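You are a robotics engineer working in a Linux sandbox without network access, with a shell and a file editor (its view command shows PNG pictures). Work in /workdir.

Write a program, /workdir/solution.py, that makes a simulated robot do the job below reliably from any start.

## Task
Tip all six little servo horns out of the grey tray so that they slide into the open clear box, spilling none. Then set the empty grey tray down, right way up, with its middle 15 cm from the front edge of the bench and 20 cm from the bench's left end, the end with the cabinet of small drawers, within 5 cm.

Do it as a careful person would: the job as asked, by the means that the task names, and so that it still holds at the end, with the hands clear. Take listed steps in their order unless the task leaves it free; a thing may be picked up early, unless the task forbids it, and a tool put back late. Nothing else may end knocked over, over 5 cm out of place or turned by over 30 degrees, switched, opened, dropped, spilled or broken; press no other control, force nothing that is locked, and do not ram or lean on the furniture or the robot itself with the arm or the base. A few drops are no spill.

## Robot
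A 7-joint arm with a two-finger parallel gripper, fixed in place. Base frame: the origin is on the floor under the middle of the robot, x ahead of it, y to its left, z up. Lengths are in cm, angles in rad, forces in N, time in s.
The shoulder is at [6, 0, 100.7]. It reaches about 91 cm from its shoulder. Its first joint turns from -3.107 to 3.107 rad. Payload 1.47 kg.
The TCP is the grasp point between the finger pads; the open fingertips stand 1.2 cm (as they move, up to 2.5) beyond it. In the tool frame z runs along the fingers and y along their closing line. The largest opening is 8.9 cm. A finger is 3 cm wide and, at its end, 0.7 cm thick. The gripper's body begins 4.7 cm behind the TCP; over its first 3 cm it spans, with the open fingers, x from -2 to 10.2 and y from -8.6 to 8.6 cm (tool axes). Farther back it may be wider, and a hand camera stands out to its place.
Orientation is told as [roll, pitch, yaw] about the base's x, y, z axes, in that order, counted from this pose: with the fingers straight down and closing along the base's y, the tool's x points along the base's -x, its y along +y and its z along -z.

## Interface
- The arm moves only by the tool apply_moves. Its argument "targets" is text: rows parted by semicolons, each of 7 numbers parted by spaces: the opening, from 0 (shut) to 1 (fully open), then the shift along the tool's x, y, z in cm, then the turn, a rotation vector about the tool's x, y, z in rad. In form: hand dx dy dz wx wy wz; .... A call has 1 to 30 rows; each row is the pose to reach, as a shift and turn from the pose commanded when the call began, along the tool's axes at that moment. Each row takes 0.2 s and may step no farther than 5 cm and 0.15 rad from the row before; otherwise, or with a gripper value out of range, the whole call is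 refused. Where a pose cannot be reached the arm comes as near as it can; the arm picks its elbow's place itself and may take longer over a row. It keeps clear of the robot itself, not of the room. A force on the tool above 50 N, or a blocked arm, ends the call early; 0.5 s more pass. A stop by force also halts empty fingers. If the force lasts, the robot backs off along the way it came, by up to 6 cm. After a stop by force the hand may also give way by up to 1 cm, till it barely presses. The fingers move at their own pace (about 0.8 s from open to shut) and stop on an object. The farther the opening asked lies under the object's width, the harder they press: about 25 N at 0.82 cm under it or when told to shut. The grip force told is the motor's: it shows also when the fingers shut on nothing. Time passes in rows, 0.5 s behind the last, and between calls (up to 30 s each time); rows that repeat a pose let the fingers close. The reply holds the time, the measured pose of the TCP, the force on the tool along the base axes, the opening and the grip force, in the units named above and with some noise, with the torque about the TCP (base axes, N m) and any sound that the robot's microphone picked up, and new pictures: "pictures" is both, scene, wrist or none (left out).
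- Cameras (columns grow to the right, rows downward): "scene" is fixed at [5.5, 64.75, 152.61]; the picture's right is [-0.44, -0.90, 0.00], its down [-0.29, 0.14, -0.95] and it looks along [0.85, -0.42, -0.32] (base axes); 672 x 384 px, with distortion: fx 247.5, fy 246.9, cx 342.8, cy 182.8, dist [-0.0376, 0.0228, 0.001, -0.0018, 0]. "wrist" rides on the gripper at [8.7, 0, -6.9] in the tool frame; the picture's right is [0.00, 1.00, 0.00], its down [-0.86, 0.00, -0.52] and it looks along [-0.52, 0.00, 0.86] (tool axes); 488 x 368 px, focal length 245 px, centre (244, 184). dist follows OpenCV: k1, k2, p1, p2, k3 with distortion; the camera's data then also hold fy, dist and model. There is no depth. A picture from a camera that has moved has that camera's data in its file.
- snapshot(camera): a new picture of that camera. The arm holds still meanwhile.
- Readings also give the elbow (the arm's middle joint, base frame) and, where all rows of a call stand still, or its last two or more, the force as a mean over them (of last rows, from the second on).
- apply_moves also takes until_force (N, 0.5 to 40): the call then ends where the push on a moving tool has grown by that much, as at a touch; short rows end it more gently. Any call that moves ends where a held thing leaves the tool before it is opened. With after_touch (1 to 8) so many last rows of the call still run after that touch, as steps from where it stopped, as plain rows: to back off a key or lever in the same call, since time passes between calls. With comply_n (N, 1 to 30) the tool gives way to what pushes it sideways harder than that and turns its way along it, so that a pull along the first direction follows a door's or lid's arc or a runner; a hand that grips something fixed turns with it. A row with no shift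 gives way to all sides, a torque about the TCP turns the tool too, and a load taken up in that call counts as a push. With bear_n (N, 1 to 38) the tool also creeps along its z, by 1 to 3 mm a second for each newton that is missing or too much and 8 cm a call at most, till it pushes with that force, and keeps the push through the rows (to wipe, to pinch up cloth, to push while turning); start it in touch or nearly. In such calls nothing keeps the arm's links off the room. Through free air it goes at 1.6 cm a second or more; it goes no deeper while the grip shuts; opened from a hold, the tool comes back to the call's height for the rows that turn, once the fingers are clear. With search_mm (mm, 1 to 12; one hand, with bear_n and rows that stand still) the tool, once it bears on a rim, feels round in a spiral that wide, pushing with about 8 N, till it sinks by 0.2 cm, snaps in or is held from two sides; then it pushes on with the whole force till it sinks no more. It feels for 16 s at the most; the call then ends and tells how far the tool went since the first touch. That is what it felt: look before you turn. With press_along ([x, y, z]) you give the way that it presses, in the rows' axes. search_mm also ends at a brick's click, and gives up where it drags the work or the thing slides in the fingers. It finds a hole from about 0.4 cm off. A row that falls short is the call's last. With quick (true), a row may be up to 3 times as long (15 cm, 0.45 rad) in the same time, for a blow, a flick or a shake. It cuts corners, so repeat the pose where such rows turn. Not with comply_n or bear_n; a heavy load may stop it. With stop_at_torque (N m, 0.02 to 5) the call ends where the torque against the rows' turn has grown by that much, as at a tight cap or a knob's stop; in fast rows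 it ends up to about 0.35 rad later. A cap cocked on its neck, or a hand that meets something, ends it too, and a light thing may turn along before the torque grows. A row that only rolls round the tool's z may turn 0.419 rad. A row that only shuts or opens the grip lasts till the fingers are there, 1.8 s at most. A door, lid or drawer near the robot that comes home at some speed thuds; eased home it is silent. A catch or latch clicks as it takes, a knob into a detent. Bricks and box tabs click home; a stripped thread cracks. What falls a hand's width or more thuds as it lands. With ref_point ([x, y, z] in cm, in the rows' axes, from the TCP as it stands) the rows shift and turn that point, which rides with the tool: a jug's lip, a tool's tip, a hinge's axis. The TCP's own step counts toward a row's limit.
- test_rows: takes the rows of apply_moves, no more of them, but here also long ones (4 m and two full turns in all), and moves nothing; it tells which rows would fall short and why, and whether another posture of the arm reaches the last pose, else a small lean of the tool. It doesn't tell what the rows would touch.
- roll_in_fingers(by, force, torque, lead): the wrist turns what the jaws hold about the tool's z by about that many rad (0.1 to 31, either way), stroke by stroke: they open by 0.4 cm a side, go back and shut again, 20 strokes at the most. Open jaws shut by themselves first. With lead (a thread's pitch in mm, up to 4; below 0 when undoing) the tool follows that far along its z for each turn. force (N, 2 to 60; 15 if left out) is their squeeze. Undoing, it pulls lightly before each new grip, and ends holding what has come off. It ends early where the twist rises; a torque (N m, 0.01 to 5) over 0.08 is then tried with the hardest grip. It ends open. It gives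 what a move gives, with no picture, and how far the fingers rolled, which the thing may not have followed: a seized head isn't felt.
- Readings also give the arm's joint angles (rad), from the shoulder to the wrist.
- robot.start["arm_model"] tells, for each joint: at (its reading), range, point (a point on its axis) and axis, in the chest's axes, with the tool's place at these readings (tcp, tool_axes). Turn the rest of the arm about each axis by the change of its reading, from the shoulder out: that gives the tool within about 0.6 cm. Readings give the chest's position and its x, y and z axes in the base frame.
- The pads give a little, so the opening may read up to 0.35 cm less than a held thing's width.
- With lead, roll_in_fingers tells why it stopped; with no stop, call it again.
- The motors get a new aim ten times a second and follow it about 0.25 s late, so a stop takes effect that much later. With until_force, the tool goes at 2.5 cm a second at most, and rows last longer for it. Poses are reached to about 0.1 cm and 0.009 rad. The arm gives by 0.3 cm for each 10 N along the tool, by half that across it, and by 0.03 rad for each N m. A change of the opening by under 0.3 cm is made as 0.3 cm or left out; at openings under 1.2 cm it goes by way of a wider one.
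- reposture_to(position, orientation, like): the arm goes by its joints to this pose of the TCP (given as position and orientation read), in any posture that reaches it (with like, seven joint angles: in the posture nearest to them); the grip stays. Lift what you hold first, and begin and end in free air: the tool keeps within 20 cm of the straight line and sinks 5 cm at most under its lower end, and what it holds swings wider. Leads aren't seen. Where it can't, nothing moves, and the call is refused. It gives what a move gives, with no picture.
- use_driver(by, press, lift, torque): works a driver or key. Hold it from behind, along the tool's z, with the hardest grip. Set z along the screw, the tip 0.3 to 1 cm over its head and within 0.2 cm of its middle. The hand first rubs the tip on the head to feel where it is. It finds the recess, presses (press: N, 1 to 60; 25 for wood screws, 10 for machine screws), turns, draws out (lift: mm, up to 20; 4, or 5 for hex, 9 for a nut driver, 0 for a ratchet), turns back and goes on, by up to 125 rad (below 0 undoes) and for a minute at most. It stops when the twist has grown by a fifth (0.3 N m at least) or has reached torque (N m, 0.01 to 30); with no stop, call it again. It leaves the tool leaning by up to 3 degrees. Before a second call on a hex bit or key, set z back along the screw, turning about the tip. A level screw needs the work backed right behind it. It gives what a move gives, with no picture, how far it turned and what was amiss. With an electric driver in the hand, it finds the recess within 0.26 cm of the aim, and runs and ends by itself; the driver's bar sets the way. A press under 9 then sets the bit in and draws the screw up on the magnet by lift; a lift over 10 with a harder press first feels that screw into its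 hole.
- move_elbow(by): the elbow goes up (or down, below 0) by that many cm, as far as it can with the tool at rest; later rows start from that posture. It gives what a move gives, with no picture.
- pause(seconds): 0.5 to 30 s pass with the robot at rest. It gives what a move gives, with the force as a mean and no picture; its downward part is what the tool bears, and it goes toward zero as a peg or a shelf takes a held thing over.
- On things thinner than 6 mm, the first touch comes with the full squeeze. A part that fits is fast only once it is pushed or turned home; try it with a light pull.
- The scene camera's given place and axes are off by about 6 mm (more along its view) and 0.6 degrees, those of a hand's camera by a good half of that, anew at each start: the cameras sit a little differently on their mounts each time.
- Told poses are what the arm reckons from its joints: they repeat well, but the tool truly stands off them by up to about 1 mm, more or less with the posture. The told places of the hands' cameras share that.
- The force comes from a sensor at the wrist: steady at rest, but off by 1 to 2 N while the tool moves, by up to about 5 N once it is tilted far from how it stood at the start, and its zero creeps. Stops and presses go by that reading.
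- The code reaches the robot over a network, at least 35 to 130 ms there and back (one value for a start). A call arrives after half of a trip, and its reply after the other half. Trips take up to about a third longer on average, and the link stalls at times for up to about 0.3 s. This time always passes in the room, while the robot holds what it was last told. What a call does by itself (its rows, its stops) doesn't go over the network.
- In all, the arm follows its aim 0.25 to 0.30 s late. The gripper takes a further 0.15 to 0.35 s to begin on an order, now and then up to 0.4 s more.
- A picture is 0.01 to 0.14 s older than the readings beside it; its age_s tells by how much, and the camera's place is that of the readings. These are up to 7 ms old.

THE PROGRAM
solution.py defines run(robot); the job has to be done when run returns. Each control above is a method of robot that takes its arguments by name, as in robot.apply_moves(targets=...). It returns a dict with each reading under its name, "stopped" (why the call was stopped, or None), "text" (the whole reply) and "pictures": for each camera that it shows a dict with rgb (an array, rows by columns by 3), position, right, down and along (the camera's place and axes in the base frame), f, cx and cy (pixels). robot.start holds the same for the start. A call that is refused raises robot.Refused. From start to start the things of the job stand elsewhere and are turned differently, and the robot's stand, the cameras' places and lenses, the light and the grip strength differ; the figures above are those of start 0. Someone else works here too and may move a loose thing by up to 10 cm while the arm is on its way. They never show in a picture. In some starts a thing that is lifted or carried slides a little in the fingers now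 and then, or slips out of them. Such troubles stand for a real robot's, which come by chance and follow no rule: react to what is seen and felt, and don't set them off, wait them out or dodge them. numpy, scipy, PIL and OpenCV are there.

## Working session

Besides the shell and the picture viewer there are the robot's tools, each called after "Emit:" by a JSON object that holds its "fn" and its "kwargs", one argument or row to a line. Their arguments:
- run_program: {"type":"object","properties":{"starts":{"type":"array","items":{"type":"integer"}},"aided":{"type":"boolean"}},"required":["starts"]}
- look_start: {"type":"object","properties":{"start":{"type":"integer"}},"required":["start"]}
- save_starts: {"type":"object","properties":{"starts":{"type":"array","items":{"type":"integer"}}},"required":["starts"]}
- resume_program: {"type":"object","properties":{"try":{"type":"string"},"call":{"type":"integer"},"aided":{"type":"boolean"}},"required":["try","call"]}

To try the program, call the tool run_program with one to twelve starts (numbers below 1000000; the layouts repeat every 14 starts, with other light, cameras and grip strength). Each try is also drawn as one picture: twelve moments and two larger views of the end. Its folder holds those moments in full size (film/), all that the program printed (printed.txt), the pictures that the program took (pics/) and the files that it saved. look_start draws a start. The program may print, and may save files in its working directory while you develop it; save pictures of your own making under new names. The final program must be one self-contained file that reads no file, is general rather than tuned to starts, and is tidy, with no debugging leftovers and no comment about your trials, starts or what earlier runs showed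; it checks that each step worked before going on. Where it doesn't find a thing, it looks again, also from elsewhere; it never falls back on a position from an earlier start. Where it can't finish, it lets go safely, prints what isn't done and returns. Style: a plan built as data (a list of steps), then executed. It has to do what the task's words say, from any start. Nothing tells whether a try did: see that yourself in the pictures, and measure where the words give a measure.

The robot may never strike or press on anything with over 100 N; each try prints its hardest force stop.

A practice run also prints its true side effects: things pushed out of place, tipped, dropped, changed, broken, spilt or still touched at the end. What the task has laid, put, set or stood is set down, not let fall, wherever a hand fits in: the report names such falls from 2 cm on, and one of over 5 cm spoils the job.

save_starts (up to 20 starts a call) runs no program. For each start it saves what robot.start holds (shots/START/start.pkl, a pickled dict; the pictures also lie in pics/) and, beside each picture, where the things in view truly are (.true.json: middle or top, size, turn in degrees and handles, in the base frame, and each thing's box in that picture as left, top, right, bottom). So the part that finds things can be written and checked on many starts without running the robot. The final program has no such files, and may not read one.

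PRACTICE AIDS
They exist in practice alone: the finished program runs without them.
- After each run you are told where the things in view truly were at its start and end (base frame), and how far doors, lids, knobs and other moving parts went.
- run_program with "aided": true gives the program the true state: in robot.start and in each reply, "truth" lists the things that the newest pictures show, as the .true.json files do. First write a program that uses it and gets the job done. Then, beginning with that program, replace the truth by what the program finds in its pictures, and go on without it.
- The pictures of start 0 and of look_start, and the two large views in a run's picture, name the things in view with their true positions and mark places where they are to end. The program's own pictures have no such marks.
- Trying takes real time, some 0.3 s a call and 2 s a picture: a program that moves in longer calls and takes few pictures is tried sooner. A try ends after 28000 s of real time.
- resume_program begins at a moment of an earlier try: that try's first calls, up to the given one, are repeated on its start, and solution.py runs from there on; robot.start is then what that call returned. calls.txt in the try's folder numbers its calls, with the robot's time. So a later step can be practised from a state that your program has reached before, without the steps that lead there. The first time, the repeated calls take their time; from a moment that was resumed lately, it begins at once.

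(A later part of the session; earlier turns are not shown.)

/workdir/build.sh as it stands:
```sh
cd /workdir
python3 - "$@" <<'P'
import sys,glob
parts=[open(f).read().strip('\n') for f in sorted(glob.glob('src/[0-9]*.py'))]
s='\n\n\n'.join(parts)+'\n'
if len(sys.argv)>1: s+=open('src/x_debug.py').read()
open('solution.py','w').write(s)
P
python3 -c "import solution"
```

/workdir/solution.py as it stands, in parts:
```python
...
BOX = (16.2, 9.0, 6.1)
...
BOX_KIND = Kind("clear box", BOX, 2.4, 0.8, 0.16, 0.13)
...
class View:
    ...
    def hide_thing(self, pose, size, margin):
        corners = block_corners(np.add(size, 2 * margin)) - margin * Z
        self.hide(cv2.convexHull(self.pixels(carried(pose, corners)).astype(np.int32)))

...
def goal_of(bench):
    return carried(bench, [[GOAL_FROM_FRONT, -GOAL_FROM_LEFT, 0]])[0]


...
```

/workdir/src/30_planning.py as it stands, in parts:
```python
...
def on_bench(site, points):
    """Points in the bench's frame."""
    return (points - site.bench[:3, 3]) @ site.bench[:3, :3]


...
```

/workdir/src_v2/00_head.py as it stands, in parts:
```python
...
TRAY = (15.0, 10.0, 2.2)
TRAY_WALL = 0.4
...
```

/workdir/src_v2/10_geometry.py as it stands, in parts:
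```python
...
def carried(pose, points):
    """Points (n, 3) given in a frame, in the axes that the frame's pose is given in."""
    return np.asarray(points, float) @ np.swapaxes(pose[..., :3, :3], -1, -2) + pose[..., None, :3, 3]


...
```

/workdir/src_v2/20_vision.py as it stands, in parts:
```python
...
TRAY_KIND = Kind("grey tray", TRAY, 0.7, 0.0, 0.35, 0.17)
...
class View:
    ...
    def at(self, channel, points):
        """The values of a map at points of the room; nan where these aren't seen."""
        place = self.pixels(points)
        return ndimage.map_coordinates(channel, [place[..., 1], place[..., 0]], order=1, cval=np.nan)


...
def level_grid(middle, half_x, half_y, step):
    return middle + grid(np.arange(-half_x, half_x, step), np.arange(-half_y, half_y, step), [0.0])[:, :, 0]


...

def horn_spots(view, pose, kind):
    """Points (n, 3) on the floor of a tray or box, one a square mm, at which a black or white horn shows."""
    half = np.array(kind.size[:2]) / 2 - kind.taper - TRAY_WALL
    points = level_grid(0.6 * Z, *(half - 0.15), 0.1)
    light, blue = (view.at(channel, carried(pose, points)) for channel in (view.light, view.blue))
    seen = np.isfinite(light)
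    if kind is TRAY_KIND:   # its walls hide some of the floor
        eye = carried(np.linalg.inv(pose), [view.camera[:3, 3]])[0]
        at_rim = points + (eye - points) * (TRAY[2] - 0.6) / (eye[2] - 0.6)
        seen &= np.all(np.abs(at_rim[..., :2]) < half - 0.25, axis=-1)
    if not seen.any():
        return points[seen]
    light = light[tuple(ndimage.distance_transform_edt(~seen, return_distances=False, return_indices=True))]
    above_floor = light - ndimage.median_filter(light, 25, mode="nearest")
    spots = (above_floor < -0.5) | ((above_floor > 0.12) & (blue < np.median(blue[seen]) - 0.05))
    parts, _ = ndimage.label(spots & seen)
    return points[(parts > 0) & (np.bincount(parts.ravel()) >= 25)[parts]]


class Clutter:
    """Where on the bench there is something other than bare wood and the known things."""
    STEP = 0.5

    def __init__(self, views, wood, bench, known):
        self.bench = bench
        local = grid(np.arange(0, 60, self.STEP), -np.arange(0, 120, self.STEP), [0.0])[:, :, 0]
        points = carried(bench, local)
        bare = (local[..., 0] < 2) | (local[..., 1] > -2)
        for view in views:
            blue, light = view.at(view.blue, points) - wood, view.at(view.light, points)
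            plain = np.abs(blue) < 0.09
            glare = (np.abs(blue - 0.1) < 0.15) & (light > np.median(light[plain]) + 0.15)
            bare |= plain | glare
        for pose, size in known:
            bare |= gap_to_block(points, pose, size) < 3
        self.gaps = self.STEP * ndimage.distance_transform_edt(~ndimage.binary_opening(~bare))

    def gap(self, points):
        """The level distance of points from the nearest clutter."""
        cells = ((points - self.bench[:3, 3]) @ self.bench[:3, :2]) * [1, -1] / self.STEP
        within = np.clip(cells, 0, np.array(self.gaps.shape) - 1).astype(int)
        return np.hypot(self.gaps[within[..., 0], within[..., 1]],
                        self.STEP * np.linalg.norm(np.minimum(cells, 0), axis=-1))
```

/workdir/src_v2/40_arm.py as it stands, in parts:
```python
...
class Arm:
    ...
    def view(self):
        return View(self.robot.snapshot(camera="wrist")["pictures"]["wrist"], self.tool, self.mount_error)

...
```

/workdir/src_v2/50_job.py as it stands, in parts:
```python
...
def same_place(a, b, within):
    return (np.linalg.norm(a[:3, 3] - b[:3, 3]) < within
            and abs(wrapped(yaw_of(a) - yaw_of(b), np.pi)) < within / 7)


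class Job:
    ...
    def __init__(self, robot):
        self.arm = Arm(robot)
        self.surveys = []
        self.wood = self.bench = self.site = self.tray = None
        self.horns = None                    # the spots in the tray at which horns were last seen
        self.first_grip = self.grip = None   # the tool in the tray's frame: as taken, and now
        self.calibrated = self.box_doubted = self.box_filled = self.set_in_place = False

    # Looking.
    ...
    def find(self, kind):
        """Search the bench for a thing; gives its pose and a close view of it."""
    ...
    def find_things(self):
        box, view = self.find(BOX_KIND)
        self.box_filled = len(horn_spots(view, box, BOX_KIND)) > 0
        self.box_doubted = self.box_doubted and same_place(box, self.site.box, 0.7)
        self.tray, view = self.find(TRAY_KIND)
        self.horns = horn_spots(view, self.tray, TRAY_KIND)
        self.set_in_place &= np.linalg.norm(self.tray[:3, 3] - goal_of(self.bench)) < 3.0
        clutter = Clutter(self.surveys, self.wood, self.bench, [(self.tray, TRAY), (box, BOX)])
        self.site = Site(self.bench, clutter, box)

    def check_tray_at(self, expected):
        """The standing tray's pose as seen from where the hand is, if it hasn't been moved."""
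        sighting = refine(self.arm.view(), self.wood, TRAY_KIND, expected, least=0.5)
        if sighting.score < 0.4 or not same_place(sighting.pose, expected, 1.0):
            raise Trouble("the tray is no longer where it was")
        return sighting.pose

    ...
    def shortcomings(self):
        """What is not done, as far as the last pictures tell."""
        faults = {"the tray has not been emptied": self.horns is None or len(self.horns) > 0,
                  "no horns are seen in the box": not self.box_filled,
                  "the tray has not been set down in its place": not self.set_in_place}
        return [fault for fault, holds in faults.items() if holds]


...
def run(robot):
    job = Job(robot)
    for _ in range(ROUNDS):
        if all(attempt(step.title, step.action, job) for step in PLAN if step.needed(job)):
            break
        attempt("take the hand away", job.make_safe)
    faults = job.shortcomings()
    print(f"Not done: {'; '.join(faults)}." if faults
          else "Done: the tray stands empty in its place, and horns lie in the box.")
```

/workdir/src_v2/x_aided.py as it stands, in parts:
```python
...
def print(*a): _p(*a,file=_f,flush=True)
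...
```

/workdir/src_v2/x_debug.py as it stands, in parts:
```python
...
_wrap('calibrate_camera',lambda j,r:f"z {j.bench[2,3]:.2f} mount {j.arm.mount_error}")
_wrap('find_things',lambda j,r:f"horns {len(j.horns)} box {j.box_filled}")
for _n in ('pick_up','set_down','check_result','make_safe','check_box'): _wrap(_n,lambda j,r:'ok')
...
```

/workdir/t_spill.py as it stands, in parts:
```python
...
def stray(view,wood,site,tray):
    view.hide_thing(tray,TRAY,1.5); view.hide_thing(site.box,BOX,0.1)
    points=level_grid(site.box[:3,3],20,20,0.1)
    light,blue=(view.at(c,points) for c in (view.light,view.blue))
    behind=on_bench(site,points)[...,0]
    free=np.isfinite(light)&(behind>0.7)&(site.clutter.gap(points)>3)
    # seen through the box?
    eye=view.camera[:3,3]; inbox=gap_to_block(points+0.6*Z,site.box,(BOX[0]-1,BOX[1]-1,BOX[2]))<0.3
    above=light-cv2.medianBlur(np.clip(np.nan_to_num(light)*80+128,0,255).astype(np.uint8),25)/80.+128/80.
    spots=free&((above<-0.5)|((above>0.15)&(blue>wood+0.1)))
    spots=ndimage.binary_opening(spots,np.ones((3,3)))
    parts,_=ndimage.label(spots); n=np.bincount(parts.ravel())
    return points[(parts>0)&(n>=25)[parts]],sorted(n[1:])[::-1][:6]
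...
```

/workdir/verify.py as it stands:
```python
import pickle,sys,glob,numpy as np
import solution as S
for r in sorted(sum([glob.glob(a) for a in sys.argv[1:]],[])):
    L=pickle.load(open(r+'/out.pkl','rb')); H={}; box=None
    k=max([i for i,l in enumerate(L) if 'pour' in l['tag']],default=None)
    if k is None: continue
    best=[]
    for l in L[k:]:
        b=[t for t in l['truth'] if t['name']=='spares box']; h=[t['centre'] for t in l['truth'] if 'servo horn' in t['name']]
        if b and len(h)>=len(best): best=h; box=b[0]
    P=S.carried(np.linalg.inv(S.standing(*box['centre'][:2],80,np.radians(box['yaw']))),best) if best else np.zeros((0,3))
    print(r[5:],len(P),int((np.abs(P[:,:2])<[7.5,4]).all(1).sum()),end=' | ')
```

View /workdir/a.png

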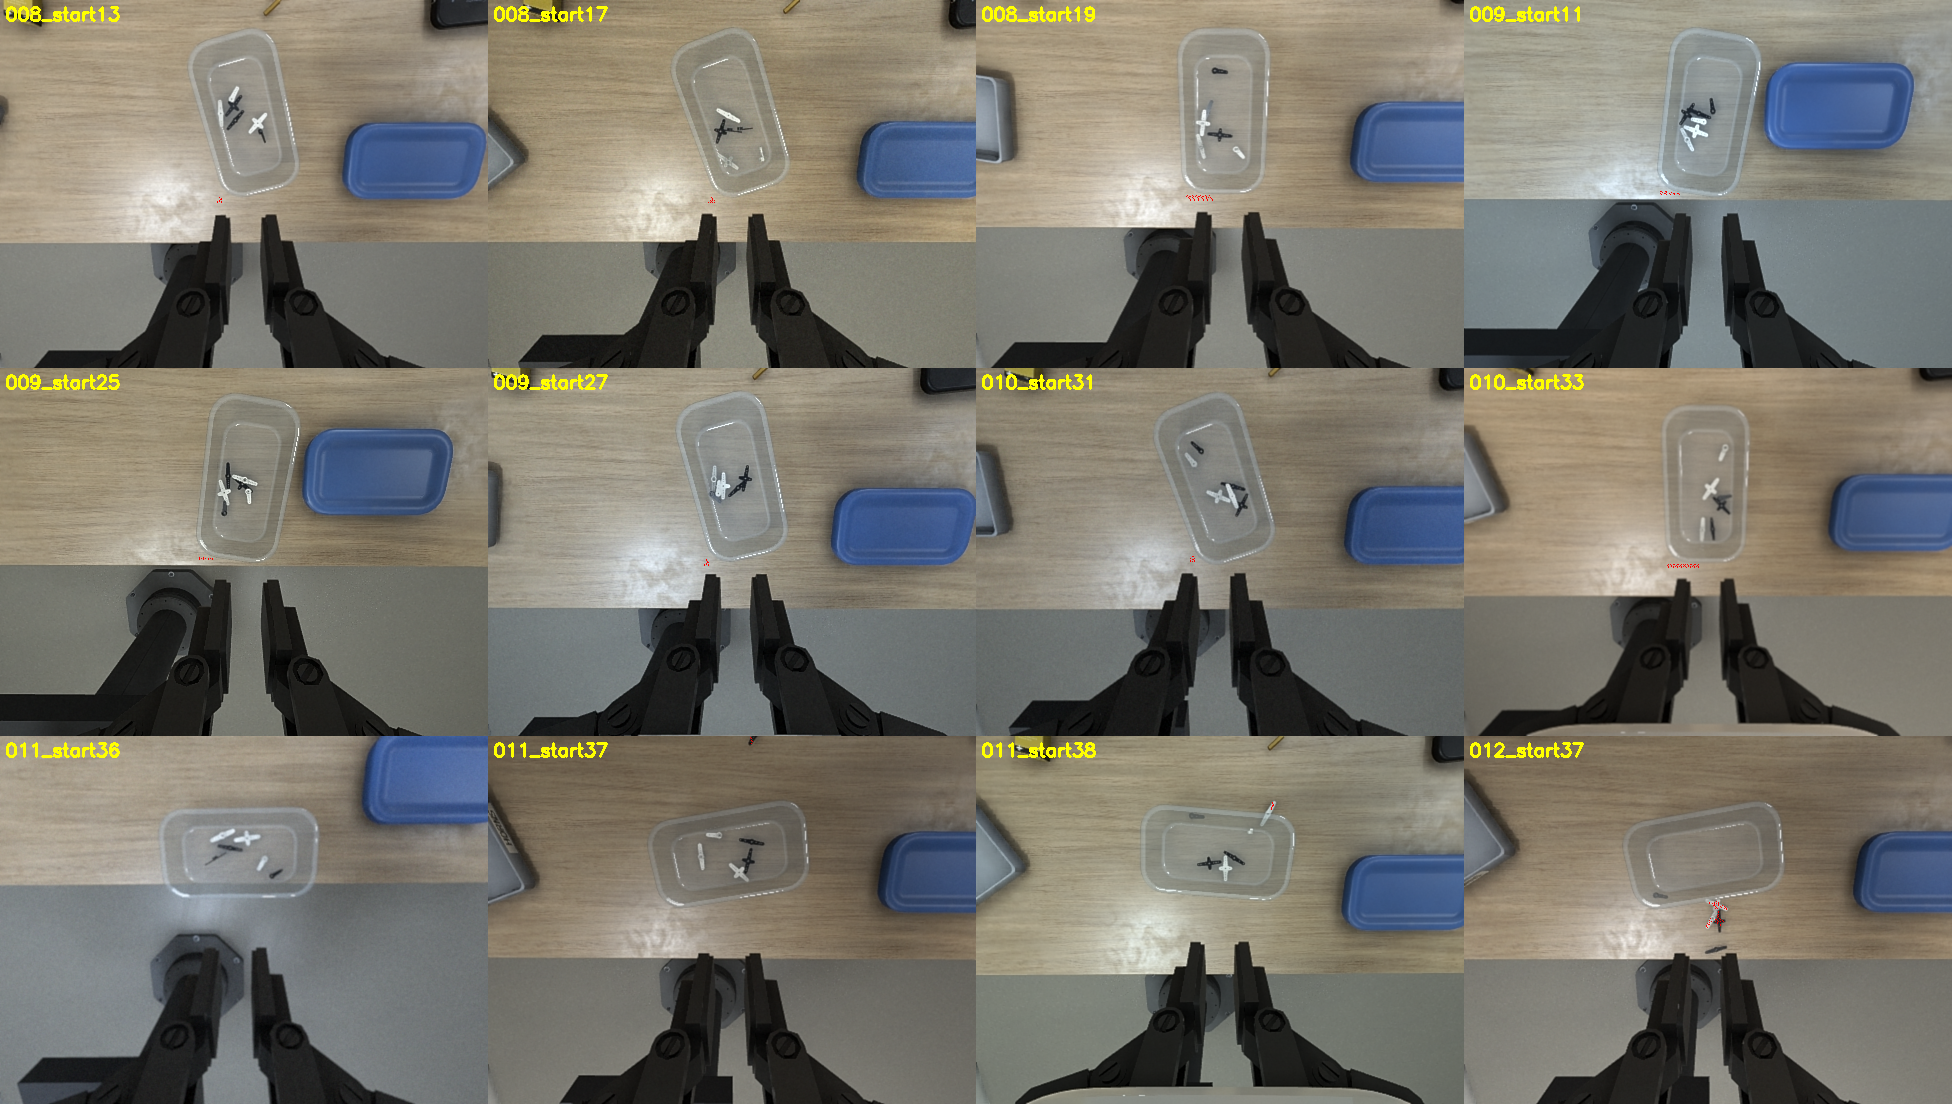

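```bash
cd /workdir; python3 - <<'P'
p='src/20_vision.py'; s=open(p).read()
a=s.index('def horn_spots'); b=s.index('class Clutter')
s=s[:a]+'''def horn_mask(view, points, wanted, white):
    """Where on a level mm grid a black or white horn shows; white is how much bluer the latter is."""
    light, blue = view.at(view.light, points), view.at(view.blue, points)
    seen = wanted & np.isfinite(light)
    if not seen.any():
        return seen
    light = light[tuple(ndimage.distance_transform_edt(~seen, return_distances=False, return_indices=True))]
    contrast = light - ndimage.median_filter(light, 25, mode="nearest")
    spots = (contrast < -0.5) | ((contrast > 0.12) & ((blue - np.median(blue[seen])) / white > 1))
    parts, _ = ndimage.label(spots & seen)
    return (parts > 0) & (np.bincount(parts.ravel()) >= 25)[parts]


def horn_spots(view, pose, kind):
    """Points (n, 3) on the floor of a tray or box, in its frame, at which a horn shows."""
    half = np.array(kind.size[:2]) / 2 - kind.taper - TRAY_WALL
    points = level_grid(0.6 * Z, *(half - 0.15), 0.1)
    wanted = True
    if kind is TRAY_KIND:   # its walls hide some of the floor
        eye = carried(np.linalg.inv(pose), [view.camera[:3, 3]])[0]
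        at_rim = points + (eye - points) * (TRAY[2] - 0.6) / (eye[2] - 0.6)
        wanted = np.all(np.abs(at_rim[..., :2]) < half - 0.25, axis=-1)
    return points[horn_mask(view, carried(pose, points), wanted, white=-0.05)]


'''+s[b:]
open(p,'w').write(s)
s=open('t_spill.py').read()
a=s.index("    points=level_grid"); b=s.index("ims=[]")
s=s[:a]+'''    points=level_grid(site.box[:3,3],16,16,0.1)
    free=(on_bench(site,points)[...,0]>1)&(site.clutter.gap(points)>3)
    m=horn_mask(view,points,free,0.12)
    parts,_=ndimage.label(m); n=np.bincount(parts.ravel())
    return points[m],sorted(n[1:])[::-1][:6]
'''+s[b:]
open('t_spill.py','w').write(s)
P
bash build.sh dbg; time python3 t_spill.py 'runs/012_*' 'runs/011_*' 'runs/008_*' 'runs/009_*' 'runs/010_*'
```

```text
008_start12 0 [] | 008_start13 0 [] | 008_start14 0 [] | 008_start15 0 [] | 008_start16 0 [] | 008_start17 0 [] | 008_start18 0 [] | 008_start19 0 [] | 008_start20 0 [] | 008_start21 0 [] | 008_start22 0 [] | 008_start7 0 [] | 009_start11 0 [] | 009_start14 0 [] | 009_start18 0 [] | 009_start22 0 [] | 009_start23 0 [] | 009_start24 0 [] | 009_start25 0 [] | 009_start26 0 [] | 009_start27 0 [] | 009_start28 0 [] | 009_start29 0 [] | 009_start4 0 [] | 010_start30 0 [] | 010_start31 0 [] | 010_start32 0 [] | 010_start33 0 [] | 010_start34 0 [] | 010_start35 0 [] | 011_start36 0 [] | 011_start37 33 [33] | 011_start38 70 [70] | 012_start37 399 [258, 141] | 012_start39 589 [274, 149, 101, 65] | 
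real	0m16.242s
user	0m16.272s
sys	0m0.152s
```

```bash
cd /workdir; python3 - <<'P'
p='src/50_job.py'; s=open(p).read()
def rep(a,b):
    global s
    assert s.count(a)==1,a
    s=s.replace(a,b)
rep('''        self.calibrated = self.box_doubted = self.box_filled = self.set_in_place = False
''','''        self.calibrated = self.box_filled = self.spilt = self.set_in_place = False
        self.box_doubted = False             # a doubt about the box's place is raised only once for each place
''')
rep('''        box, view = self.find(BOX_KIND)
        self.box_filled = len(horn_spots(view, box, BOX_KIND)) > 0
        self.box_doubted = self.box_doubted and same_place(box, self.site.box, 0.7)
        self.tray, view = self.find(TRAY_KIND)
        self.horns = horn_spots(view, self.tray, TRAY_KIND)
        self.set_in_place &= np.linalg.norm(self.tray[:3, 3] - goal_of(self.bench)) < 3.0
''','''        box, box_view = self.find(BOX_KIND)
        self.tray, tray_view = self.find(TRAY_KIND)
        self.horns = horn_spots(tray_view, self.tray, TRAY_KIND)
        self.box_filled = len(horn_spots(box_view, box, BOX_KIND)) > 0
        self.set_in_place &= np.linalg.norm(self.tray[:3, 3] - goal_of(self.bench)) < 3.0
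        if self.site is not None:
            self.box_doubted &= same_place(box, self.site.box, 0.7)
            self.spilt |= self.sees_spill(box_view, box)
''')
rep('''    def check_tray_at(''','''    def sees_spill(self, view, box):
        """Whether a horn shows beside the box, on a part of the bench that was bare before."""
        view.hide_thing(box, BOX, 0.1)
        view.hide_thing(self.tray, TRAY, 1.5)
        points = level_grid(box[:3, 3], 16, 16, 0.1)
        bare = (on_bench(self.site, points)[..., 0] > 1) & (self.site.clutter.gap(points) > 3)
        return horn_mask(view, points, bare, white=0.12).any()

    def check_tray_at(''')
rep('''                  "no horns are seen in the box": not self.box_filled,
''','''                  "no horns are seen in the box": not self.box_filled,
                  "a horn lies spilt beside the box": self.spilt,
''')
rep('''"Done: the tray stands empty in its place, and horns lie in the box."''','''"Done: the tray stands empty in its place; horns show in the box and none beside it."''')
open(p,'w').write(s)
p='src/x_debug.py'; s=open(p).read()
rep('''box {j.box_filled}")''','''box {j.box_filled} spilt {j.spilt}")''')
open(p,'w').write(s)
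P
bash build.sh; python3 -m pyflakes solution.py; python3 -m pycodestyle --max-line-length=120 solution.py; awk 'length>115{print FILENAME": "FNR": "length}' solution.py; python3 - <<'P'
import ast,re
s=open('/workdir/solution.py').read(); t=ast.parse(s)
names=set()
for n in ast.walk(t):
    if isinstance(n,(ast.FunctionDef,ast.ClassDef)): names.add(n.name)
for n in t.body:
    if isinstance(n,ast.Assign):
        for x in ast.walk(n.targets[0]):
            if isinstance(x,ast.Name): names.add(x.id)
for n in ast.walk(t):
    if isinstance(n,ast.Attribute) and isinstance(n.ctx,ast.Store): names.add(n.attr)
print([n for n in names if len(re.findall(r'\b'+n+r'\b',s))<2]); print(len(s.split('\n')))
P
bash build.sh dbg
```

```text
solution.py: 245: 119
['run']
1025
python3.13: No module named pyflakes
python3.13: No module named pycodestyle
```

Emit:
{"fn": "run_program", "kwargs": {
  "starts": [40,41,42,43,44,45,46,47,48,49,50,51],
  "aided": true
}}

```text
start 40: the program ran to its end; ended at 205 s after 132 calls; force stops 0; side effects: none; picture: runs/013_start40/film.png
truly, at the start (base frame, cm): horn tray middle [54.5, 16.2, 81.1], turned -99.0 degrees; spares box middle [61.8, -3.5, 83.0], turned 97.0 degrees; double servo horn middle [52.3, 16.5, 80.6], turned -54.0 degrees; cross servo horn middle [51.6, 12.0, 80.6], turned -29.0 degrees; double servo horn middle [56.7, 15.9, 80.6], turned 21.0 degrees; cross servo horn middle [56.0, 11.3, 80.6], turned 46.0 degrees; workbench front strip top [62.5, -50.0, 80.0], turned -90.0 degrees
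truly, at the end (base frame, cm): horn tray middle [65.6, 20.5, 81.1], turned -106.0 degrees; spares box middle [61.8, -3.5, 83.0], turned 97.0 degrees; single servo horn middle [60.1, -4.8, 80.6], turned 143.0 degrees; double servo horn middle [60.0, -8.1, 80.6], turned 95.0 degrees; cross servo horn middle [60.9, -1.0, 80.6], turned 148.0 degrees; single servo horn middle [59.0, -1.8, 80.7], turned 68.0 degrees; double servo horn middle [59.8, -2.5, 80.6], turned 77.0 degrees; cross servo horn middle [59.6, -0.5, 80.7], turned -4.0 degrees; workbench front strip top [62.5, -50.0, 80.0], turned -90.0 degrees; battery pack middle [84.4, 13.9, 80.7], turned -81.0 degrees; battery pack middle [80.8, 5.8, 80.7], turned -104.0 degrees; parts scale middle [89.0, 27.5, 80.9], turned -90.0 degrees; battery pack middle [83.5, 0.0, 82.9], turned -80.0 degrees; battery charger middle [97.0, 6.0, 82.5], turned -90.0 degrees
truly, parts that move: parts scale tare button slides from 0 (shut) to 2 (open) mm: -0 at the start, -0 to -0 on the way, -0 at the end; tester power switch turns from 0 (shut) to 24 (open) degrees: -0 at the start, -0 to -0 on the way, -0 at the end
Could not pick up the tray: the tray has slid in the fingers.
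Could not put the tray aside: stopped in row 5: the held thing left the tool; the commanded pose is now the measured one.
Could not set the tray down in its place: the tray has slid in the fingers.
Could not take the hand away: the arm fell short of its aim.
Could not pick up the tray: the tray is no longer where it was.
Not done: no horns are seen in the box.

start 41: the program ran to its end; ended at 415 s after 327 calls; force stops 0; side effects: tray horns tipped; tray horns on the floor; horn on the floor; horn on the floor; horn on the floor; horn on the floor; picture: runs/013_start41/film.png
truly, at the start (base frame, cm): horn tray middle [66.8, 1.2, 81.1], turned -50.0 degrees; spares box middle [67.3, -23.6, 83.0], turned 14.0 degrees; double servo horn middle [65.1, -0.2, 80.6], turned -5.0 degrees; cross servo horn middle [68.1, -3.7, 80.6], turned 20.0 degrees; cross servo horn middle [71.5, -0.9, 80.6], turned 95.0 degrees; workbench front strip top [62.5, -55.0, 80.0], turned -90.0 degrees
truly, at the end (base frame, cm): horn tray middle [-2.1, -27.5, 3.3], turned 176.0 degrees; spares box middle [67.3, -23.6, 83.0], turned 14.0 degrees
truly, parts that move: parts scale tare button slides from 0 (shut) to 2 (open) mm: -0 at the start, -0 to -0 on the way, -0 at the end; store button slides from 0 (shut) to 2 (open) mm: -0 at the start, -0 to -0 on the way, -0 at the end; charge button slides from 0 (shut) to 2 (open) mm: -0 at the start, -0 to -0 on the way, -0 at the end
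Could not tip the horns into the box: the tray has slid in the fingers.
Could not tip the horns into the box: stopped in row 19: the held thing left the tool; the commanded pose is now the measured one.
Could not find the box and the tray: the grey tray is not seen standing on the bench.
Could not find the box and the tray: the grey tray is not seen standing on the bench.
Could not find the box and the tray: the grey tray is not seen standing on the bench.
Could not find the box and the tray: the grey tray is not seen standing on the bench.
Could not find the box and the tray: the grey tray is not seen standing on the bench.
Could not find the box and the tray: the grey tray is not seen standing on the bench.
Could not find the box and the tray: the grey tray is not seen standing on the bench.
Could not find the box and the tray: the grey tray is not seen standing on the bench.
Could not find the box and the tray: the grey tray is not seen standing on the bench.
Could not find the box and the tray: the grey tray is not seen standing on the bench.
Not done: the tray has not been emptied; no horns are seen in the box; the tray has not been set down in its place.

start 42: the program ran to its end; ended at 93 s after 63 calls; force stops 0; side effects: none; picture: runs/013_start42/film.png
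truly, at the start (base frame, cm): horn tray middle [58.9, -7.1, 81.1], turned -93.0 degrees; spares box middle [59.1, -26.9, 83.0], turned -152.0 degrees; cross servo horn middle [56.4, -11.6, 80.6], turned -23.0 degrees; cross servo horn middle [60.8, -11.8, 80.6], turned 52.0 degrees
truly, at the end (base frame, cm): horn tray middle [60.2, 14.0, 81.1], turned -74.0 degrees; spares box middle [59.1, -26.9, 83.0], turned -152.0 degrees; single servo horn middle [57.1, -24.8, 80.5], turned -154.0 degrees; double servo horn middle [58.5, -27.2, 80.6], turned 55.0 degrees; cross servo horn middle [59.3, -24.6, 80.6], turned 142.0 degrees; cross servo horn middle [59.5, -24.0, 81.0], turned 171.0 degrees; battery pack middle [75.8, 0.8, 80.7], turned -104.0 degrees; battery pack middle [79.4, 9.0, 80.7], turned -81.0 degrees; battery pack middle [78.5, -5.0, 82.9], turned -80.0 degrees; parts scale middle [84.0, 22.5, 80.9], turned -90.0 degrees; battery charger middle [92.0, 1.0, 82.5], turned -90.0 degrees
truly, parts that move: parts scale tare button slides from 0 (shut) to 2 (open) mm: -0 at the start, -0 to -0 on the way, -0 at the end; tester power switch turns from 0 (shut) to 24 (open) degrees: -0 at the start, -0 to -0 on the way, -0 at the end; pulse knob turns from 0 (shut) to 270 (open) degrees: 67.5 at the start, 67.5 to 67.5 on the way, 67.5 at the end
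Done: the tray stands empty in its place; horns show in the box and none beside it.

start 43: the program ran to its end; ended at 90 s after 63 calls; force stops 0; side effects: none; picture: runs/013_start43/film.png
truly, at the start (base frame, cm): horn tray middle [65.0, -2.0, 81.1], turned 0.0 degrees; spares box middle [57.3, -14.6, 83.0], turned -173.0 degrees; double servo horn middle [65.0, -4.2, 80.6], turned 45.0 degrees; cross servo horn middle [69.6, -4.2, 80.6], turned 70.0 degrees; double servo horn middle [65.0, 0.2, 80.6], turned 120.0 degrees; cross servo horn middle [69.6, 0.2, 80.6], turned 145.0 degrees; workbench front strip top [62.5, -60.0, 80.0], turned -90.0 degrees
truly, at the end (base frame, cm): horn tray middle [66.1, 9.4, 81.1], turned -56.0 degrees; spares box middle [57.3, -14.6, 83.0], turned -173.0 degrees; single servo horn middle [53.1, -14.6, 80.6], turned -18.0 degrees; double servo horn middle [58.0, -15.3, 80.6], turned 78.0 degrees; cross servo horn middle [58.0, -16.5, 80.8], turned 50.0 degrees; single servo horn middle [60.7, -15.7, 80.5], turned 162.0 degrees; double servo horn middle [59.0, -16.3, 80.7], turned -122.0 degrees; cross servo horn middle [56.9, -17.2, 80.6], turned -17.0 degrees; workbench front strip top [62.5, -60.0, 80.0], turned -90.0 degrees; battery pack middle [80.8, -4.2, 80.7], turned -104.0 degrees; battery pack middle [84.4, 3.9, 80.7], turned -81.0 degrees; battery pack middle [83.5, -10.0, 82.9], turned -80.0 degrees; parts scale middle [89.0, 17.5, 80.9], turned -90.0 degrees; battery charger middle [97.0, -4.0, 82.5], turned -90.0 degrees
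truly, parts that move: parts scale tare button slides from 0 (shut) to 2 (open) mm: -0 at the start, -0 to -0 on the way, -0 at the end; store button slides from 0 (shut) to 2 (open) mm: -0 at the start, -0 to -0 on the way, -0 at the end; charge button slides from 0 (shut) to 2 (open) mm: -0 at the start, -0 to -0 on the way, -0 at the end
Done: the tray stands empty in its place; horns show in the box and none beside it.

start 44: the program ran to its end; ended at 85 s after 63 calls; force stops 0; side effects: none; picture: runs/013_start44/film.png
truly, at the start (base frame, cm): horn tray middle [67.1, 2.2, 81.1], turned 2.0 degrees; spares box middle [70.6, -15.3, 83.0], turned 119.0 degrees; cross servo horn middle [71.8, 0.1, 80.6], turned 72.0 degrees; double servo horn middle [67.0, 4.4, 80.6], turned 122.0 degrees; cross servo horn middle [71.6, 4.5, 80.6], turned 147.0 degrees; workbench front strip top [67.5, -55.0, 80.0], turned -90.0 degrees
truly, at the end (base frame, cm): horn tray middle [70.2, 14.7, 81.1], turned -59.0 degrees; spares box middle [70.6, -15.3, 83.0], turned 119.0 degrees; workbench front strip top [67.5, -55.0, 80.0], turned -90.0 degrees; battery pack middle [85.8, 0.8, 80.7], turned -104.0 degrees; battery pack middle [89.4, 8.9, 80.7], turned -81.0 degrees; parts scale middle [94.0, 22.5, 80.9], turned -90.0 degrees; battery charger middle [102.0, 1.0, 82.5], turned -90.0 degrees
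truly, parts that move: parts scale tare button slides from 0 (shut) to 2 (open) mm: -0 at the start, -0 to -0 on the way, -0 at the end; store button slides from 0 (shut) to 2 (open) mm: -0 at the start, -0 to -0 on the way, -0 at the end; charge button slides from 0 (shut) to 2 (open) mm: -0 at the start, -0 to -0 on the way, -0 at the end; centre button slides from 0 (shut) to 2 (open) mm: -0 at the start, -0 to -0 on the way, -0 at the end; tester power switch turns from 0 (shut) to 24 (open) degrees: -0 at the start, -0 to -0 on the way, -0 at the end; sweep button slides from 0 (shut) to 2 (open) mm: -0 at the start, -0 to -0 on the way, -0 at the end; pulse knob turns from 0 (shut) to 270 (open) degrees: 67.5 at the start, 67.5 to 67.5 on the way, 67.5 at the end
Done: the tray stands empty in its place; horns show in the box and none beside it.

start 45: the program ran to its end; ended at 93 s after 63 calls; force stops 0; side effects: none; picture: runs/013_start45/film.png
truly, at the start (base frame, cm): horn tray middle [56.9, -2.0, 81.1], turned -54.0 degrees; spares box middle [62.0, -19.9, 83.0], turned -161.0 degrees; cross servo horn middle [57.8, -7.0, 80.6], turned 16.0 degrees; workbench front strip top [57.5, -55.0, 80.0], turned -90.0 degrees
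truly, at the end (base frame, cm): horn tray middle [60.3, 14.7, 81.1], turned -101.0 degrees; spares box middle [62.0, -19.9, 83.0], turned -161.0 degrees; workbench front strip top [57.5, -55.0, 80.0], turned -90.0 degrees; battery pack middle [75.8, 0.8, 80.7], turned -104.0 degrees; battery pack middle [79.4, 9.0, 80.7], turned -81.0 degrees; battery pack middle [78.5, -5.0, 82.9], turned -80.0 degrees; parts scale middle [84.0, 22.5, 80.9], turned -90.0 degrees; battery charger middle [92.0, 1.0, 82.5], turned -90.0 degrees
truly, parts that move: parts scale tare button slides from 0 (shut) to 2 (open) mm: -0 at the start, -0 to -0 on the way, -0 at the end; tester power switch turns from 0 (shut) to 24 (open) degrees: -0 at the start, -0 to -0 on the way, -0 at the end; pulse knob turns from 0 (shut) to 270 (open) degrees: 67.5 at the start, 67.5 to 67.5 on the way, 67.5 at the end; sweep button slides from 0 (shut) to 2 (open) mm: -0 at the start, -0 to -0 on the way, -0 at the end; centre button slides from 0 (shut) to 2 (open) mm: -0 at the start, -0 to -0 on the way, -0 at the end; store button slides from 0 (shut) to 2 (open) mm: -0 at the start, -0 to -0 on the way, -0 at the end; charge button slides from 0 (shut) to 2 (open) mm: -0 at the start, -0 to -0 on the way, -0 at the end
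Done: the tray stands empty in its place; horns show in the box and none beside it.

start 46: the program ran to its end; ended at 95 s after 63 calls; force stops 0; side effects: none; picture: runs/013_start46/film.png
truly, at the start (base frame, cm): horn tray middle [63.4, -9.1, 81.1], turned -68.0 degrees; spares box middle [67.9, -29.1, 83.0], turned 73.0 degrees; cross servo horn middle [63.1, -14.2, 80.6], turned 2.0 degrees; double servo horn middle [65.4, -8.3, 80.6], turned 52.0 degrees; cross servo horn middle [67.2, -12.5, 80.6], turned 77.0 degrees; workbench front strip top [62.5, -60.0, 80.0], turned -90.0 degrees
truly, at the end (base frame, cm): horn tray middle [65.5, 9.4, 81.1], turned -73.0 degrees; spares box middle [67.9, -29.1, 83.0], turned 73.0 degrees; workbench front strip top [62.5, -60.0, 80.0], turned -90.0 degrees; battery pack middle [80.8, -4.2, 80.7], turned -104.0 degrees; battery pack middle [84.4, 4.0, 80.7], turned -81.0 degrees; battery pack middle [83.5, -10.0, 82.9], turned -80.0 degrees; parts scale middle [89.0, 17.5, 80.9], turned -90.0 degrees; battery charger middle [97.0, -4.0, 82.5], turned -90.0 degrees
truly, parts that move: parts scale tare button slides from 0 (shut) to 2 (open) mm: -0 at the start, -0 to -0 on the way, -0 at the end; pulse knob turns from 0 (shut) to 270 (open) degrees: 67.5 at the start, 67.5 to 67.5 on the way, 67.5 at the end; tester power switch turns from 0 (shut) to 24 (open) degrees: -0 at the start, -0 to -0 on the way, -0 at the end; centre button slides from 0 (shut) to 2 (open) mm: -0 at the start, -0 to -0 on the way, -0 at the end; sweep button slides from 0 (shut) to 2 (open) mm: -0 at the start, -0 to -0 on the way, -0 at the end; store button slides from 0 (shut) to 2 (open)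 mm: -0 at the start, -0 to -0 on the way, -0 at the end; charge button slides from 0 (shut) to 2 (open) mm: -0 at the start, -0 to -0 on the way, -0 at the end
Done: the tray stands empty in its place; horns show in the box and none beside it.

start 47: the program ran to its end; ended at 167 s after 117 calls; force stops 0; side effects: none; picture: runs/013_start47/film.png
truly, at the start (base frame, cm): horn tray middle [65.0, -11.7, 81.1], turned 21.0 degrees; spares box middle [65.0, -25.0, 83.0], turned 0.0 degrees; double servo horn middle [65.8, -13.8, 80.6], turned 66.0 degrees; cross servo horn middle [70.1, -12.1, 80.6], turned 91.0 degrees; cross servo horn middle [68.5, -8.0, 80.6], turned 166.0 degrees; workbench front strip top [62.5, -60.0, 80.0], turned -90.0 degrees
truly, at the end (base frame, cm): horn tray middle [65.7, 9.6, 81.1], turned 101.0 degrees; spares box middle [65.0, -25.0, 83.0], turned 0.0 degrees; workbench front strip top [62.5, -60.0, 80.0], turned -90.0 degrees; battery pack middle [80.8, -4.2, 80.7], turned -104.0 degrees; battery pack middle [84.4, 3.9, 80.7], turned -81.0 degrees; battery pack middle [83.5, -10.0, 82.9], turned -80.0 degrees; parts scale middle [89.0, 17.5, 80.9], turned -90.0 degrees; battery charger middle [97.0, -4.0, 82.5], turned -90.0 degrees
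truly, parts that move: parts scale tare button slides from 0 (shut) to 2 (open) mm: -0 at the start, -0 to -0 on the way, -0 at the end; pulse knob turns from 0 (shut) to 270 (open) degrees: 67.5 at the start, 67.5 to 67.5 on the way, 67.5 at the end
Could not pick up the tray: the tray has slid in the fingers.
Could not set the tray down in its place: stopped in row 6: the held thing left the tool; the commanded pose is now the measured one.
Done: the tray stands empty in its place; horns show in the box and none beside it.

start 48: the program ran to its end; ended at 97 s after 63 calls; force stops 0; side effects: none; picture: runs/013_start48/film.png
truly, at the start (base frame, cm): horn tray middle [56.5, -0.8, 81.1], turned -115.0 degrees; spares box middle [56.2, -22.8, 83.0], turned 120.0 degrees; double servo horn middle [54.5, 0.1, 80.6], turned -70.0 degrees; cross servo horn middle [52.6, -4.0, 80.6], turned -45.0 degrees; double servo horn middle [58.5, -1.7, 80.6], turned 5.0 degrees; cross servo horn middle [56.5, -5.9, 80.6], turned 30.0 degrees
truly, at the end (base frame, cm): horn tray middle [60.7, 14.9, 81.1], turned -79.0 degrees; spares box middle [56.2, -22.8, 83.0], turned 120.0 degrees; battery pack middle [79.4, 8.9, 80.7], turned -81.0 degrees; battery pack middle [75.8, 0.8, 80.7], turned -104.0 degrees; battery pack middle [78.5, -5.0, 82.9], turned -80.0 degrees; parts scale middle [84.0, 22.5, 80.9], turned -90.0 degrees; battery charger middle [92.0, 1.0, 82.5], turned -90.0 degrees
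truly, parts that move: parts scale tare button slides from 0 (shut) to 2 (open) mm: -0 at the start, -0 to -0 on the way, -0 at the end; pulse knob turns from 0 (shut) to 270 (open) degrees: 67.5 at the start, 67.5 to 67.5 on the way, 67.5 at the end; centre button slides from 0 (shut) to 2 (open) mm: -0 at the start, -0 to -0 on the way, -0 at the end; sweep button slides from 0 (shut) to 2 (open) mm: -0 at the start, -0 to -0 on the way, -0 at the end; tester power switch turns from 0 (shut) to 24 (open) degrees: -0 at the start, -0 to -0 on the way, -0 at the end; store button slides from 0 (shut) to 2 (open) mm: -0 at the start, -0 to -0 on the way, -0 at the end; charge button slides from 0 (shut) to 2 (open) mm: -0 at the start, -0 to -0 on the way, -0 at the end
Done: the tray stands empty in its place; horns show in the box and none beside it.

start 49: the program ran to its end; ended at 98 s after 63 calls; force stops 0; side effects: none; picture: runs/013_start49/film.png
truly, at the start (base frame, cm): horn tray middle [62.5, -1.9, 81.1], turned -61.0 degrees; spares box middle [53.9, -22.5, 83.0], turned -124.0 degrees; double servo horn middle [60.6, -3.0, 80.6], turned -16.0 degrees; cross servo horn middle [62.8, -7.0, 80.6], turned 9.0 degrees; workbench front strip top [57.5, -55.0, 80.0], turned -90.0 degrees; lid middle [57.0, -45.0, 80.8], turned -90.0 degrees
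truly, at the end (base frame, cm): horn tray middle [61.1, 15.0, 81.1], turned -114.0 degrees; spares box middle [53.9, -22.5, 83.0], turned -124.0 degrees; workbench front strip top [57.5, -55.0, 80.0], turned -90.0 degrees; battery pack middle [79.4, 8.9, 80.7], turned -81.0 degrees; battery pack middle [75.8, 0.8, 80.7], turned -104.0 degrees; parts scale middle [84.0, 22.5, 80.9], turned -90.0 degrees; battery charger middle [92.0, 1.0, 82.5], turned -90.0 degrees
truly, parts that move: parts scale tare button slides from 0 (shut) to 2 (open) mm: -0 at the start, -0 to -0 on the way, -0 at the end; tester power switch turns from 0 (shut) to 24 (open) degrees: -0 at the start, -0 to -0 on the way, -0 at the end; store button slides from 0 (shut) to 2 (open) mm: -0 at the start, -0 to -0 on the way, -0 at the end; pulse knob turns from 0 (shut) to 270 (open) degrees: 67.5 at the start, 67.5 to 67.5 on the way, 67.5 at the end
Done: the tray stands empty in its place; horns show in the box and none beside it.

start 50: the program ran to its end; ended at 97 s after 65 calls; force stops 0; side effects: none; picture: runs/013_start50/film.png
truly, at the start (base frame, cm): horn tray middle [71.4, -1.3, 81.1], turned -5.0 degrees; spares box middle [58.6, -21.9, 83.0], turned -90.0 degrees; cross servo horn middle [75.8, -3.9, 80.6], turned 65.0 degrees; workbench front strip top [67.5, -55.0, 80.0], turned -90.0 degrees
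truly, at the end (base frame, cm): horn tray middle [70.8, 14.2, 81.1], turned -54.0 degrees; spares box middle [58.6, -21.9, 83.0], turned -90.0 degrees; workbench front strip top [67.5, -55.0, 80.0], turned -90.0 degrees; parts scale tare button middle [85.4, 17.0, 81.9], slid to -0.0 (shut 0.0, open 0.2); battery pack middle [89.4, 9.0, 80.7], turned -81.0 degrees; parts scale middle [94.0, 22.5, 80.9], turned -90.0 degrees; battery charger middle [102.0, 1.0, 82.5], turned -90.0 degrees
truly, parts that move: parts scale tare button slides from 0 (shut) to 2 (open) mm: -0 at the start, -0 to -0 on the way, -0 at the end; pulse knob turns from 0 (shut) to 270 (open) degrees: 67.5 at the start, 67.5 to 67.5 on the way, 67.5 at the end; centre button slides from 0 (shut) to 2 (open) mm: -0 at the start, -0 to -0 on the way, -0 at the end; tester power switch turns from 0 (shut) to 24 (open) degrees: -0 at the start, -0 to -0 on the way, -0 at the end; store button slides from 0 (shut) to 2 (open) mm: -0 at the start, -0 to -0 on the way, -0 at the end; charge button slides from 0 (shut) to 2 (open) mm: -0 at the start, -0 to -0 on the way, -0 at the end
Done: the tray stands empty in its place; horns show in the box and none beside it.

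start 51: the program ran to its end; ended at 92 s after 63 calls; force stops 0; side effects: none; picture: runs/013_start51/film.png
truly, at the start (base frame, cm): horn tray middle [65.4, 10.3, 81.1], turned 6.0 degrees; spares box middle [63.9, -12.3, 83.0], turned -81.0 degrees; workbench front strip top [62.5, -50.0, 80.0], turned -90.0 degrees
truly, at the end (base frame, cm): horn tray middle [65.5, 19.7, 81.1], turned -65.0 degrees; spares box middle [63.9, -12.3, 83.0], turned -81.0 degrees; workbench front strip top [62.5, -50.0, 80.0], turned -90.0 degrees; parts scale tare button middle [80.4, 22.0, 81.9], slid to -0.0 (shut 0.0, open 0.2); battery pack middle [84.4, 14.0, 80.7], turned -81.0 degrees; parts scale middle [89.0, 27.5, 80.9], turned -90.0 degrees; battery charger middle [97.0, 6.0, 82.5], turned -90.0 degrees
truly, parts that move: parts scale tare button slides from 0 (shut) to 2 (open) mm: -0 at the start, -0 to -0 on the way, -0 at the end; pulse knob turns from 0 (shut) to 270 (open) degrees: 67.5 at the start, 67.5 to 67.5 on the way, 67.5 at the end; store button slides from 0 (shut) to 2 (open) mm: -0 at the start, -0 to -0 on the way, -0 at the end; charge button slides from 0 (shut) to 2 (open) mm: -0 at the start, -0 to -0 on the way, -0 at the end; centre button slides from 0 (shut) to 2 (open) mm: -0 at the start, -0 to -0 on the way, -0 at the end; tester power switch turns from 0 (shut) to 24 (open) degrees: -0 at the start, -0 to -0 on the way, -0 at the end; sweep button slides from 0 (shut) to 2 (open) mm: -0 at the start, -0 to -0 on the way, -0 at the end
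Done: the tray stands empty in its place; horns show in the box and none beside it.
```

```bash
cd /workdir; python3 verify.py 'runs/013_*'; echo; head -40 runs/013_start41/log.txt | cut -c1-190; echo; tail -n +8 runs/013_start40/log.txt | cut -c1-190
```

```text
013_start40 6 6 | 013_start41 6 0 | 013_start42 6 6 | 013_start43 6 6 | 013_start44 6 6 | 013_start45 6 6 | 013_start46 6 6 | 013_start47 6 6 | 013_start48 6 6 | 013_start49 6 6 | 013_start50 6 6 | 013_start51 6 6 | 
snapshot keys ['stopped', 'text', 'taken', 'truth', 'pictures']
2 find_bench t 6.5 bench [50.43 34.53 79.56] -0.002
3 find_near t 9.8 [66.59  1.29 79.56] 130.5
7 calibrate_camera t 20.0 z 79.77 mount [ 0.43  0.09 -0.72]
8 find_near t 21.8 [ 67.27 -23.77  79.77] 14.1
9 find_near t 24.6 [66.9   1.16 79.77] 130.4
9 find_things t 24.6 horns 728 box False spilt False
   pickup (2.52, -50, array([ 0.5, -4.8,  0.5]), 45)
12 carry t 41.8 corner [ 0.53 -4.87  0.61] lean 45 tilt 0 z 81.4 w 0.28 err [ 0.05 -0.09 -0.13]
12 pick_up t 41.8 ok
13 carry t 44.0 corner [ 0.28 -4.71  2.23] lean 45 tilt 0 z 86.7 w 0.39 err [ 0.12 -0.41 -1.52]
13 carry TROUBLE the tray has slid in the fingers t 44.0 tcp [63.05 -1.83 91.74] q [ 0.28  0.21 -0.15  2.11 -1.14  0.68  1.88]
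13 pour TROUBLE the tray has slid in the fingers t 44.0 tcp [63.05 -1.83 91.74] q [ 0.28  0.21 -0.15  2.11 -1.14  0.68  1.88]
14 carry t 48.2 corner [ 0.45 -4.84  1.52] lean 43 tilt 3 z 83.5 w 0.31 err [-0.01 -0.11 -0.08]
15 carry t 50.7 corner [ 0.44 -4.81  1.53] lean 43 tilt 0 z 82.7 w 0.31 err [-0.01 -0.15 -0.1 ]
16 carry t 51.8 corner [ 0.42 -4.84  1.59] lean 42 tilt 1 z 81.0 w 0.31 err [-0.02 -0.13 -0.17]
16 set_down t 59.2 ok
16 make_safe t 62.0 ok
19 find_near t 68.1 [ 67.35 -23.66  79.77] -165.6
20 find_near t 70.8 [67.35  1.03 79.77] 110.4
20 find_things t 70.8 horns 712 box False spilt False
   pickup (2.63, -70, array([ 0. , -4.8,  0.5]), 35)
23 carry t 88.6 corner [-0.   -4.82  0.52] lean 35 tilt 0 z 81.4 w 0.28 err [-0.05 -0.09  0.02]
23 pick_up t 88.6 ok
24 carry t 90.9 corner [-0.   -4.79  0.59] lean 35 tilt 0 z 88.4 w 0.28 err [-0.01 -0.05 -0.05]
24 carry TROUBLE stopped in row 19: the held thing left the tool; the commanded pose is now the measured one t 95.5 tcp [ 58.98 -30.63  93.69] q [-0.44  0.23 -0.09  2.03  0.19  0.41 -0.46]
24 pour TROUBLE stopped in row 19: the held thing left the tool; the commanded pose is now the measured one t 95.5 tcp [ 58.98 -30.63  93.69] q [-0.44  0.23 -0.09  2.03  0.19  0.41 -0.46]
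24 make_safe t 99.0 ok
27 find_near t 105.8 [ 67.33 -23.66  79.77] 14.3
36 find_things TROUBLE the grey tray is not seen standing on the bench t 128.5 tcp [ 38.65  -0.09 123.72] q [ 0.   -0.59 -0.    1.87 -0.    1.58  0.  ]
36 make_safe t 131.4 ok
39 find_near t 136.5 [ 67.37 -23.67  79.77] 14.3
48 find_things TROUBLE the grey tray is not seen standing on the bench t 160.1 tcp [ 38.6   -0.04 123.65] q [ 0.   -0.6  -0.    1.87 -0.    1.58 -0.  ]
48 make_safe t 163.0 ok
51 find_near t 168.2 [ 67.34 -23.69  79.77] -165.7
60 find_things TROUBLE the grey tray is not seen standing on the bench t 192.0 tcp [ 38.64  -0.02 123.75] q [-0.   -0.59  0.    1.87  0.    1.58 -0.01]
60 make_safe t 194.1 ok
63 find_near t 199.6 [ 67.33 -23.7   79.77] -165.7
72 find_things TROUBLE the grey tray is not seen standing on the bench t 221.9 tcp [ 38.61   0.07 123.66] q [ 0.01 -0.59 -0.    1.87 -0.    1.58  0.01]
72 make_safe t 224.0 ok

   pickup (2.68, -99, array([ 0.5, -4.8,  0.5]), 45)
12 carry t 46.7 corner [ 0.38 -4.74  1.8 ] lean 46 tilt 1 z 80.2 w 0.28 err [-0.05  0.14  0.24]
12 carry TROUBLE the tray has slid in the fingers t 46.7 tcp [55.7  17.24 84.86] q [ 0.7   0.73 -0.16  1.44 -0.47  1.54  2.42]
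12 pick_up TROUBLE the tray has slid in the fingers t 46.7 tcp [55.7  17.24 84.86] q [ 0.7   0.73 -0.16  1.44 -0.47  1.54  2.42]
12 carry TROUBLE stopped in row 5: the held thing left the tool; the commanded pose is now the measured one t 48.8 tcp [55.74 17.21 87.89] q [ 0.71  0.69 -0.17  1.42 -0.48  1.58  2.38]
12 set_down TROUBLE stopped in row 5: the held thing left the tool; the commanded pose is now the measured one t 48.8 tcp [55.74 17.21 87.89] q [ 0.71  0.69 -0.17  1.42 -0.48  1.58  2.38]
12 make_safe t 52.2 ok
15 find_near t 61.2 [61.9  -3.5  80.13] 97.2
16 find_near t 63.3 [60.8  16.12 80.13] 79.9
16 find_things t 63.3 horns 526 box False spilt False
   pickup (2.65, -100, array([ 1.25, -4.8 ,  0.5 ]), 45)
19 carry t 81.0 corner [ 1.26 -4.78  0.39] lean 45 tilt 0 z 81.6 w 0.28 err [-0.01  0.18  0.1 ]
19 pick_up t 81.0 ok
20 carry t 83.3 corner [ 1.25 -4.74  0.42] lean 45 tilt 0 z 88.7 w 0.28 err [-0.03  0.16  0.15]
21 carry t 86.3 corner [ 1.23 -4.74  0.55] lean 43 tilt 8 z 90.0 w 0.28 err [-0.06  0.13  0.15]
21 check_box t 86.3 ok
22 carry t 88.8 corner [ 1.08 -4.75  0.84] lean 40 tilt 28 z 92.6 w 0.28 err [0.02 0.05 0.25]
23 carry t 91.4 corner [ 0.76 -4.76  1.29] lean 35 tilt 46 z 94.2 w 0.28 err [0.03 0.06 0.09]
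24 carry t 93.5 corner [ 0.72 -4.73  1.22] lean 35 tilt 68 z 95.8 w 0.28 err [-0.03 -0.01  0.15]
25 carry t 95.5 corner [ 0.84 -4.68  1.26] lean 35 tilt 85 z 95.8 w 0.28 err [-0.11  0.06  0.24]
26 carry t 100.0 corner [ 0.77 -4.8   1.3 ] lean 35 tilt 121 z 95.4 w 0.28 err [-0.02  0.04  0.06]
27 carry t 105.2 corner [ 0.42 -4.77  1.19] lean 33 tilt 48 z 94.8 w 0.28 err [-0.    0.04  0.11]
27 pour t 105.2 left 0
28 carry t 109.3 corner [ 0.4  -4.77  1.12] lean 32 tilt 20 z 91.7 w 0.28 err [0.   0.03 0.15]
28 carry TROUBLE the tray has slid in the fingers t 109.3 tcp [62.01 16.13 96.24] q [ 0.45  0.7  -0.2   1.04 -0.02  1.69  2.07]
28 set_down TROUBLE the tray has slid in the fingers t 109.3 tcp [62.01 16.13 96.24] q [ 0.45  0.7  -0.2   1.04 -0.02  1.69  2.07]
29 carry t 113.6 corner [ 0.33 -4.77  1.19] lean 33 tilt 10 z 84.6 w 0.32 err [-0.06 -0.01  0.16]
30 carry t 116.2 corner [ 0.32 -4.63  2.04] lean 31 tilt 2 z 82.2 w 0.32 err [-0.08  0.07  0.07]
31 carry t 117.3 corner [ 0.31 -4.67  2.06] lean 31 tilt 0 z 81.5 w 0.32 err [-0.13  0.12  0.07]
31 set_down t 126.4 ok
31 make_safe TROUBLE the arm fell short of its aim t 128.7 tcp [ 63.13  17.49 101.47] q [ 0.55  1.02 -0.33  0.4  -0.18  2.05  2.11]
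34 find_near t 137.6 [61.92 -3.5  80.13] 97.3
35 find_near t 140.3 [68.03 16.59 80.13] 74.0
35 find_things t 140.3 horns 0 box False spilt False
   pickup (2.38, 74, array([ 0. , -4.8,  0.5]), 35)
37 pick_up TROUBLE the tray is no longer where it was t 146.9 tcp [72.63 14.82 86.28] q [-0.15  0.72  0.31  1.48  0.52  0.81 -1.56]
37 make_safe t 150.1 ok
40 find_near t 158.4 [61.93 -3.51 80.13] 97.3
41 find_near t 161.3 [68.82 22.83 80.13] 74.1
41 find_things t 161.3 horns 0 box False spilt False
   pickup (2.34, 74, array([0. , 4.8, 0.5]), 45)
44 carry t 179.2 corner [-0.02  4.92  0.4 ] lean 44 tilt 0 z 81.5 w 0.28 err [ 0.02 -0.04  0.13]
44 pick_up t 179.2 ok
45 carry t 183.2 corner [-0.02  4.92  0.4 ] lean 44 tilt 0 z 83.1 w 0.28 err [ 0.08 -0.08  0.14]
46 carry t 185.8 corner [-0.02  4.89  0.38] lean 45 tilt 0 z 83.1 w 0.28 err [ 0.08 -0.07  0.15]
47 carry t 186.9 corner [-0.02  4.89  0.38] lean 45 tilt 0 z 81.4 w 0.28 err [ 0.09 -0.04  0.1 ]
47 set_down t 194.7 ok
50 find_near t 201.8 [61.92 -3.52 80.13] 97.4
51 find_near t 204.6 [65.77 20.47 80.13] 74.3
51 find_things t 204.6 horns 0 box False spilt False
51 check_result t 204.6 ok
```

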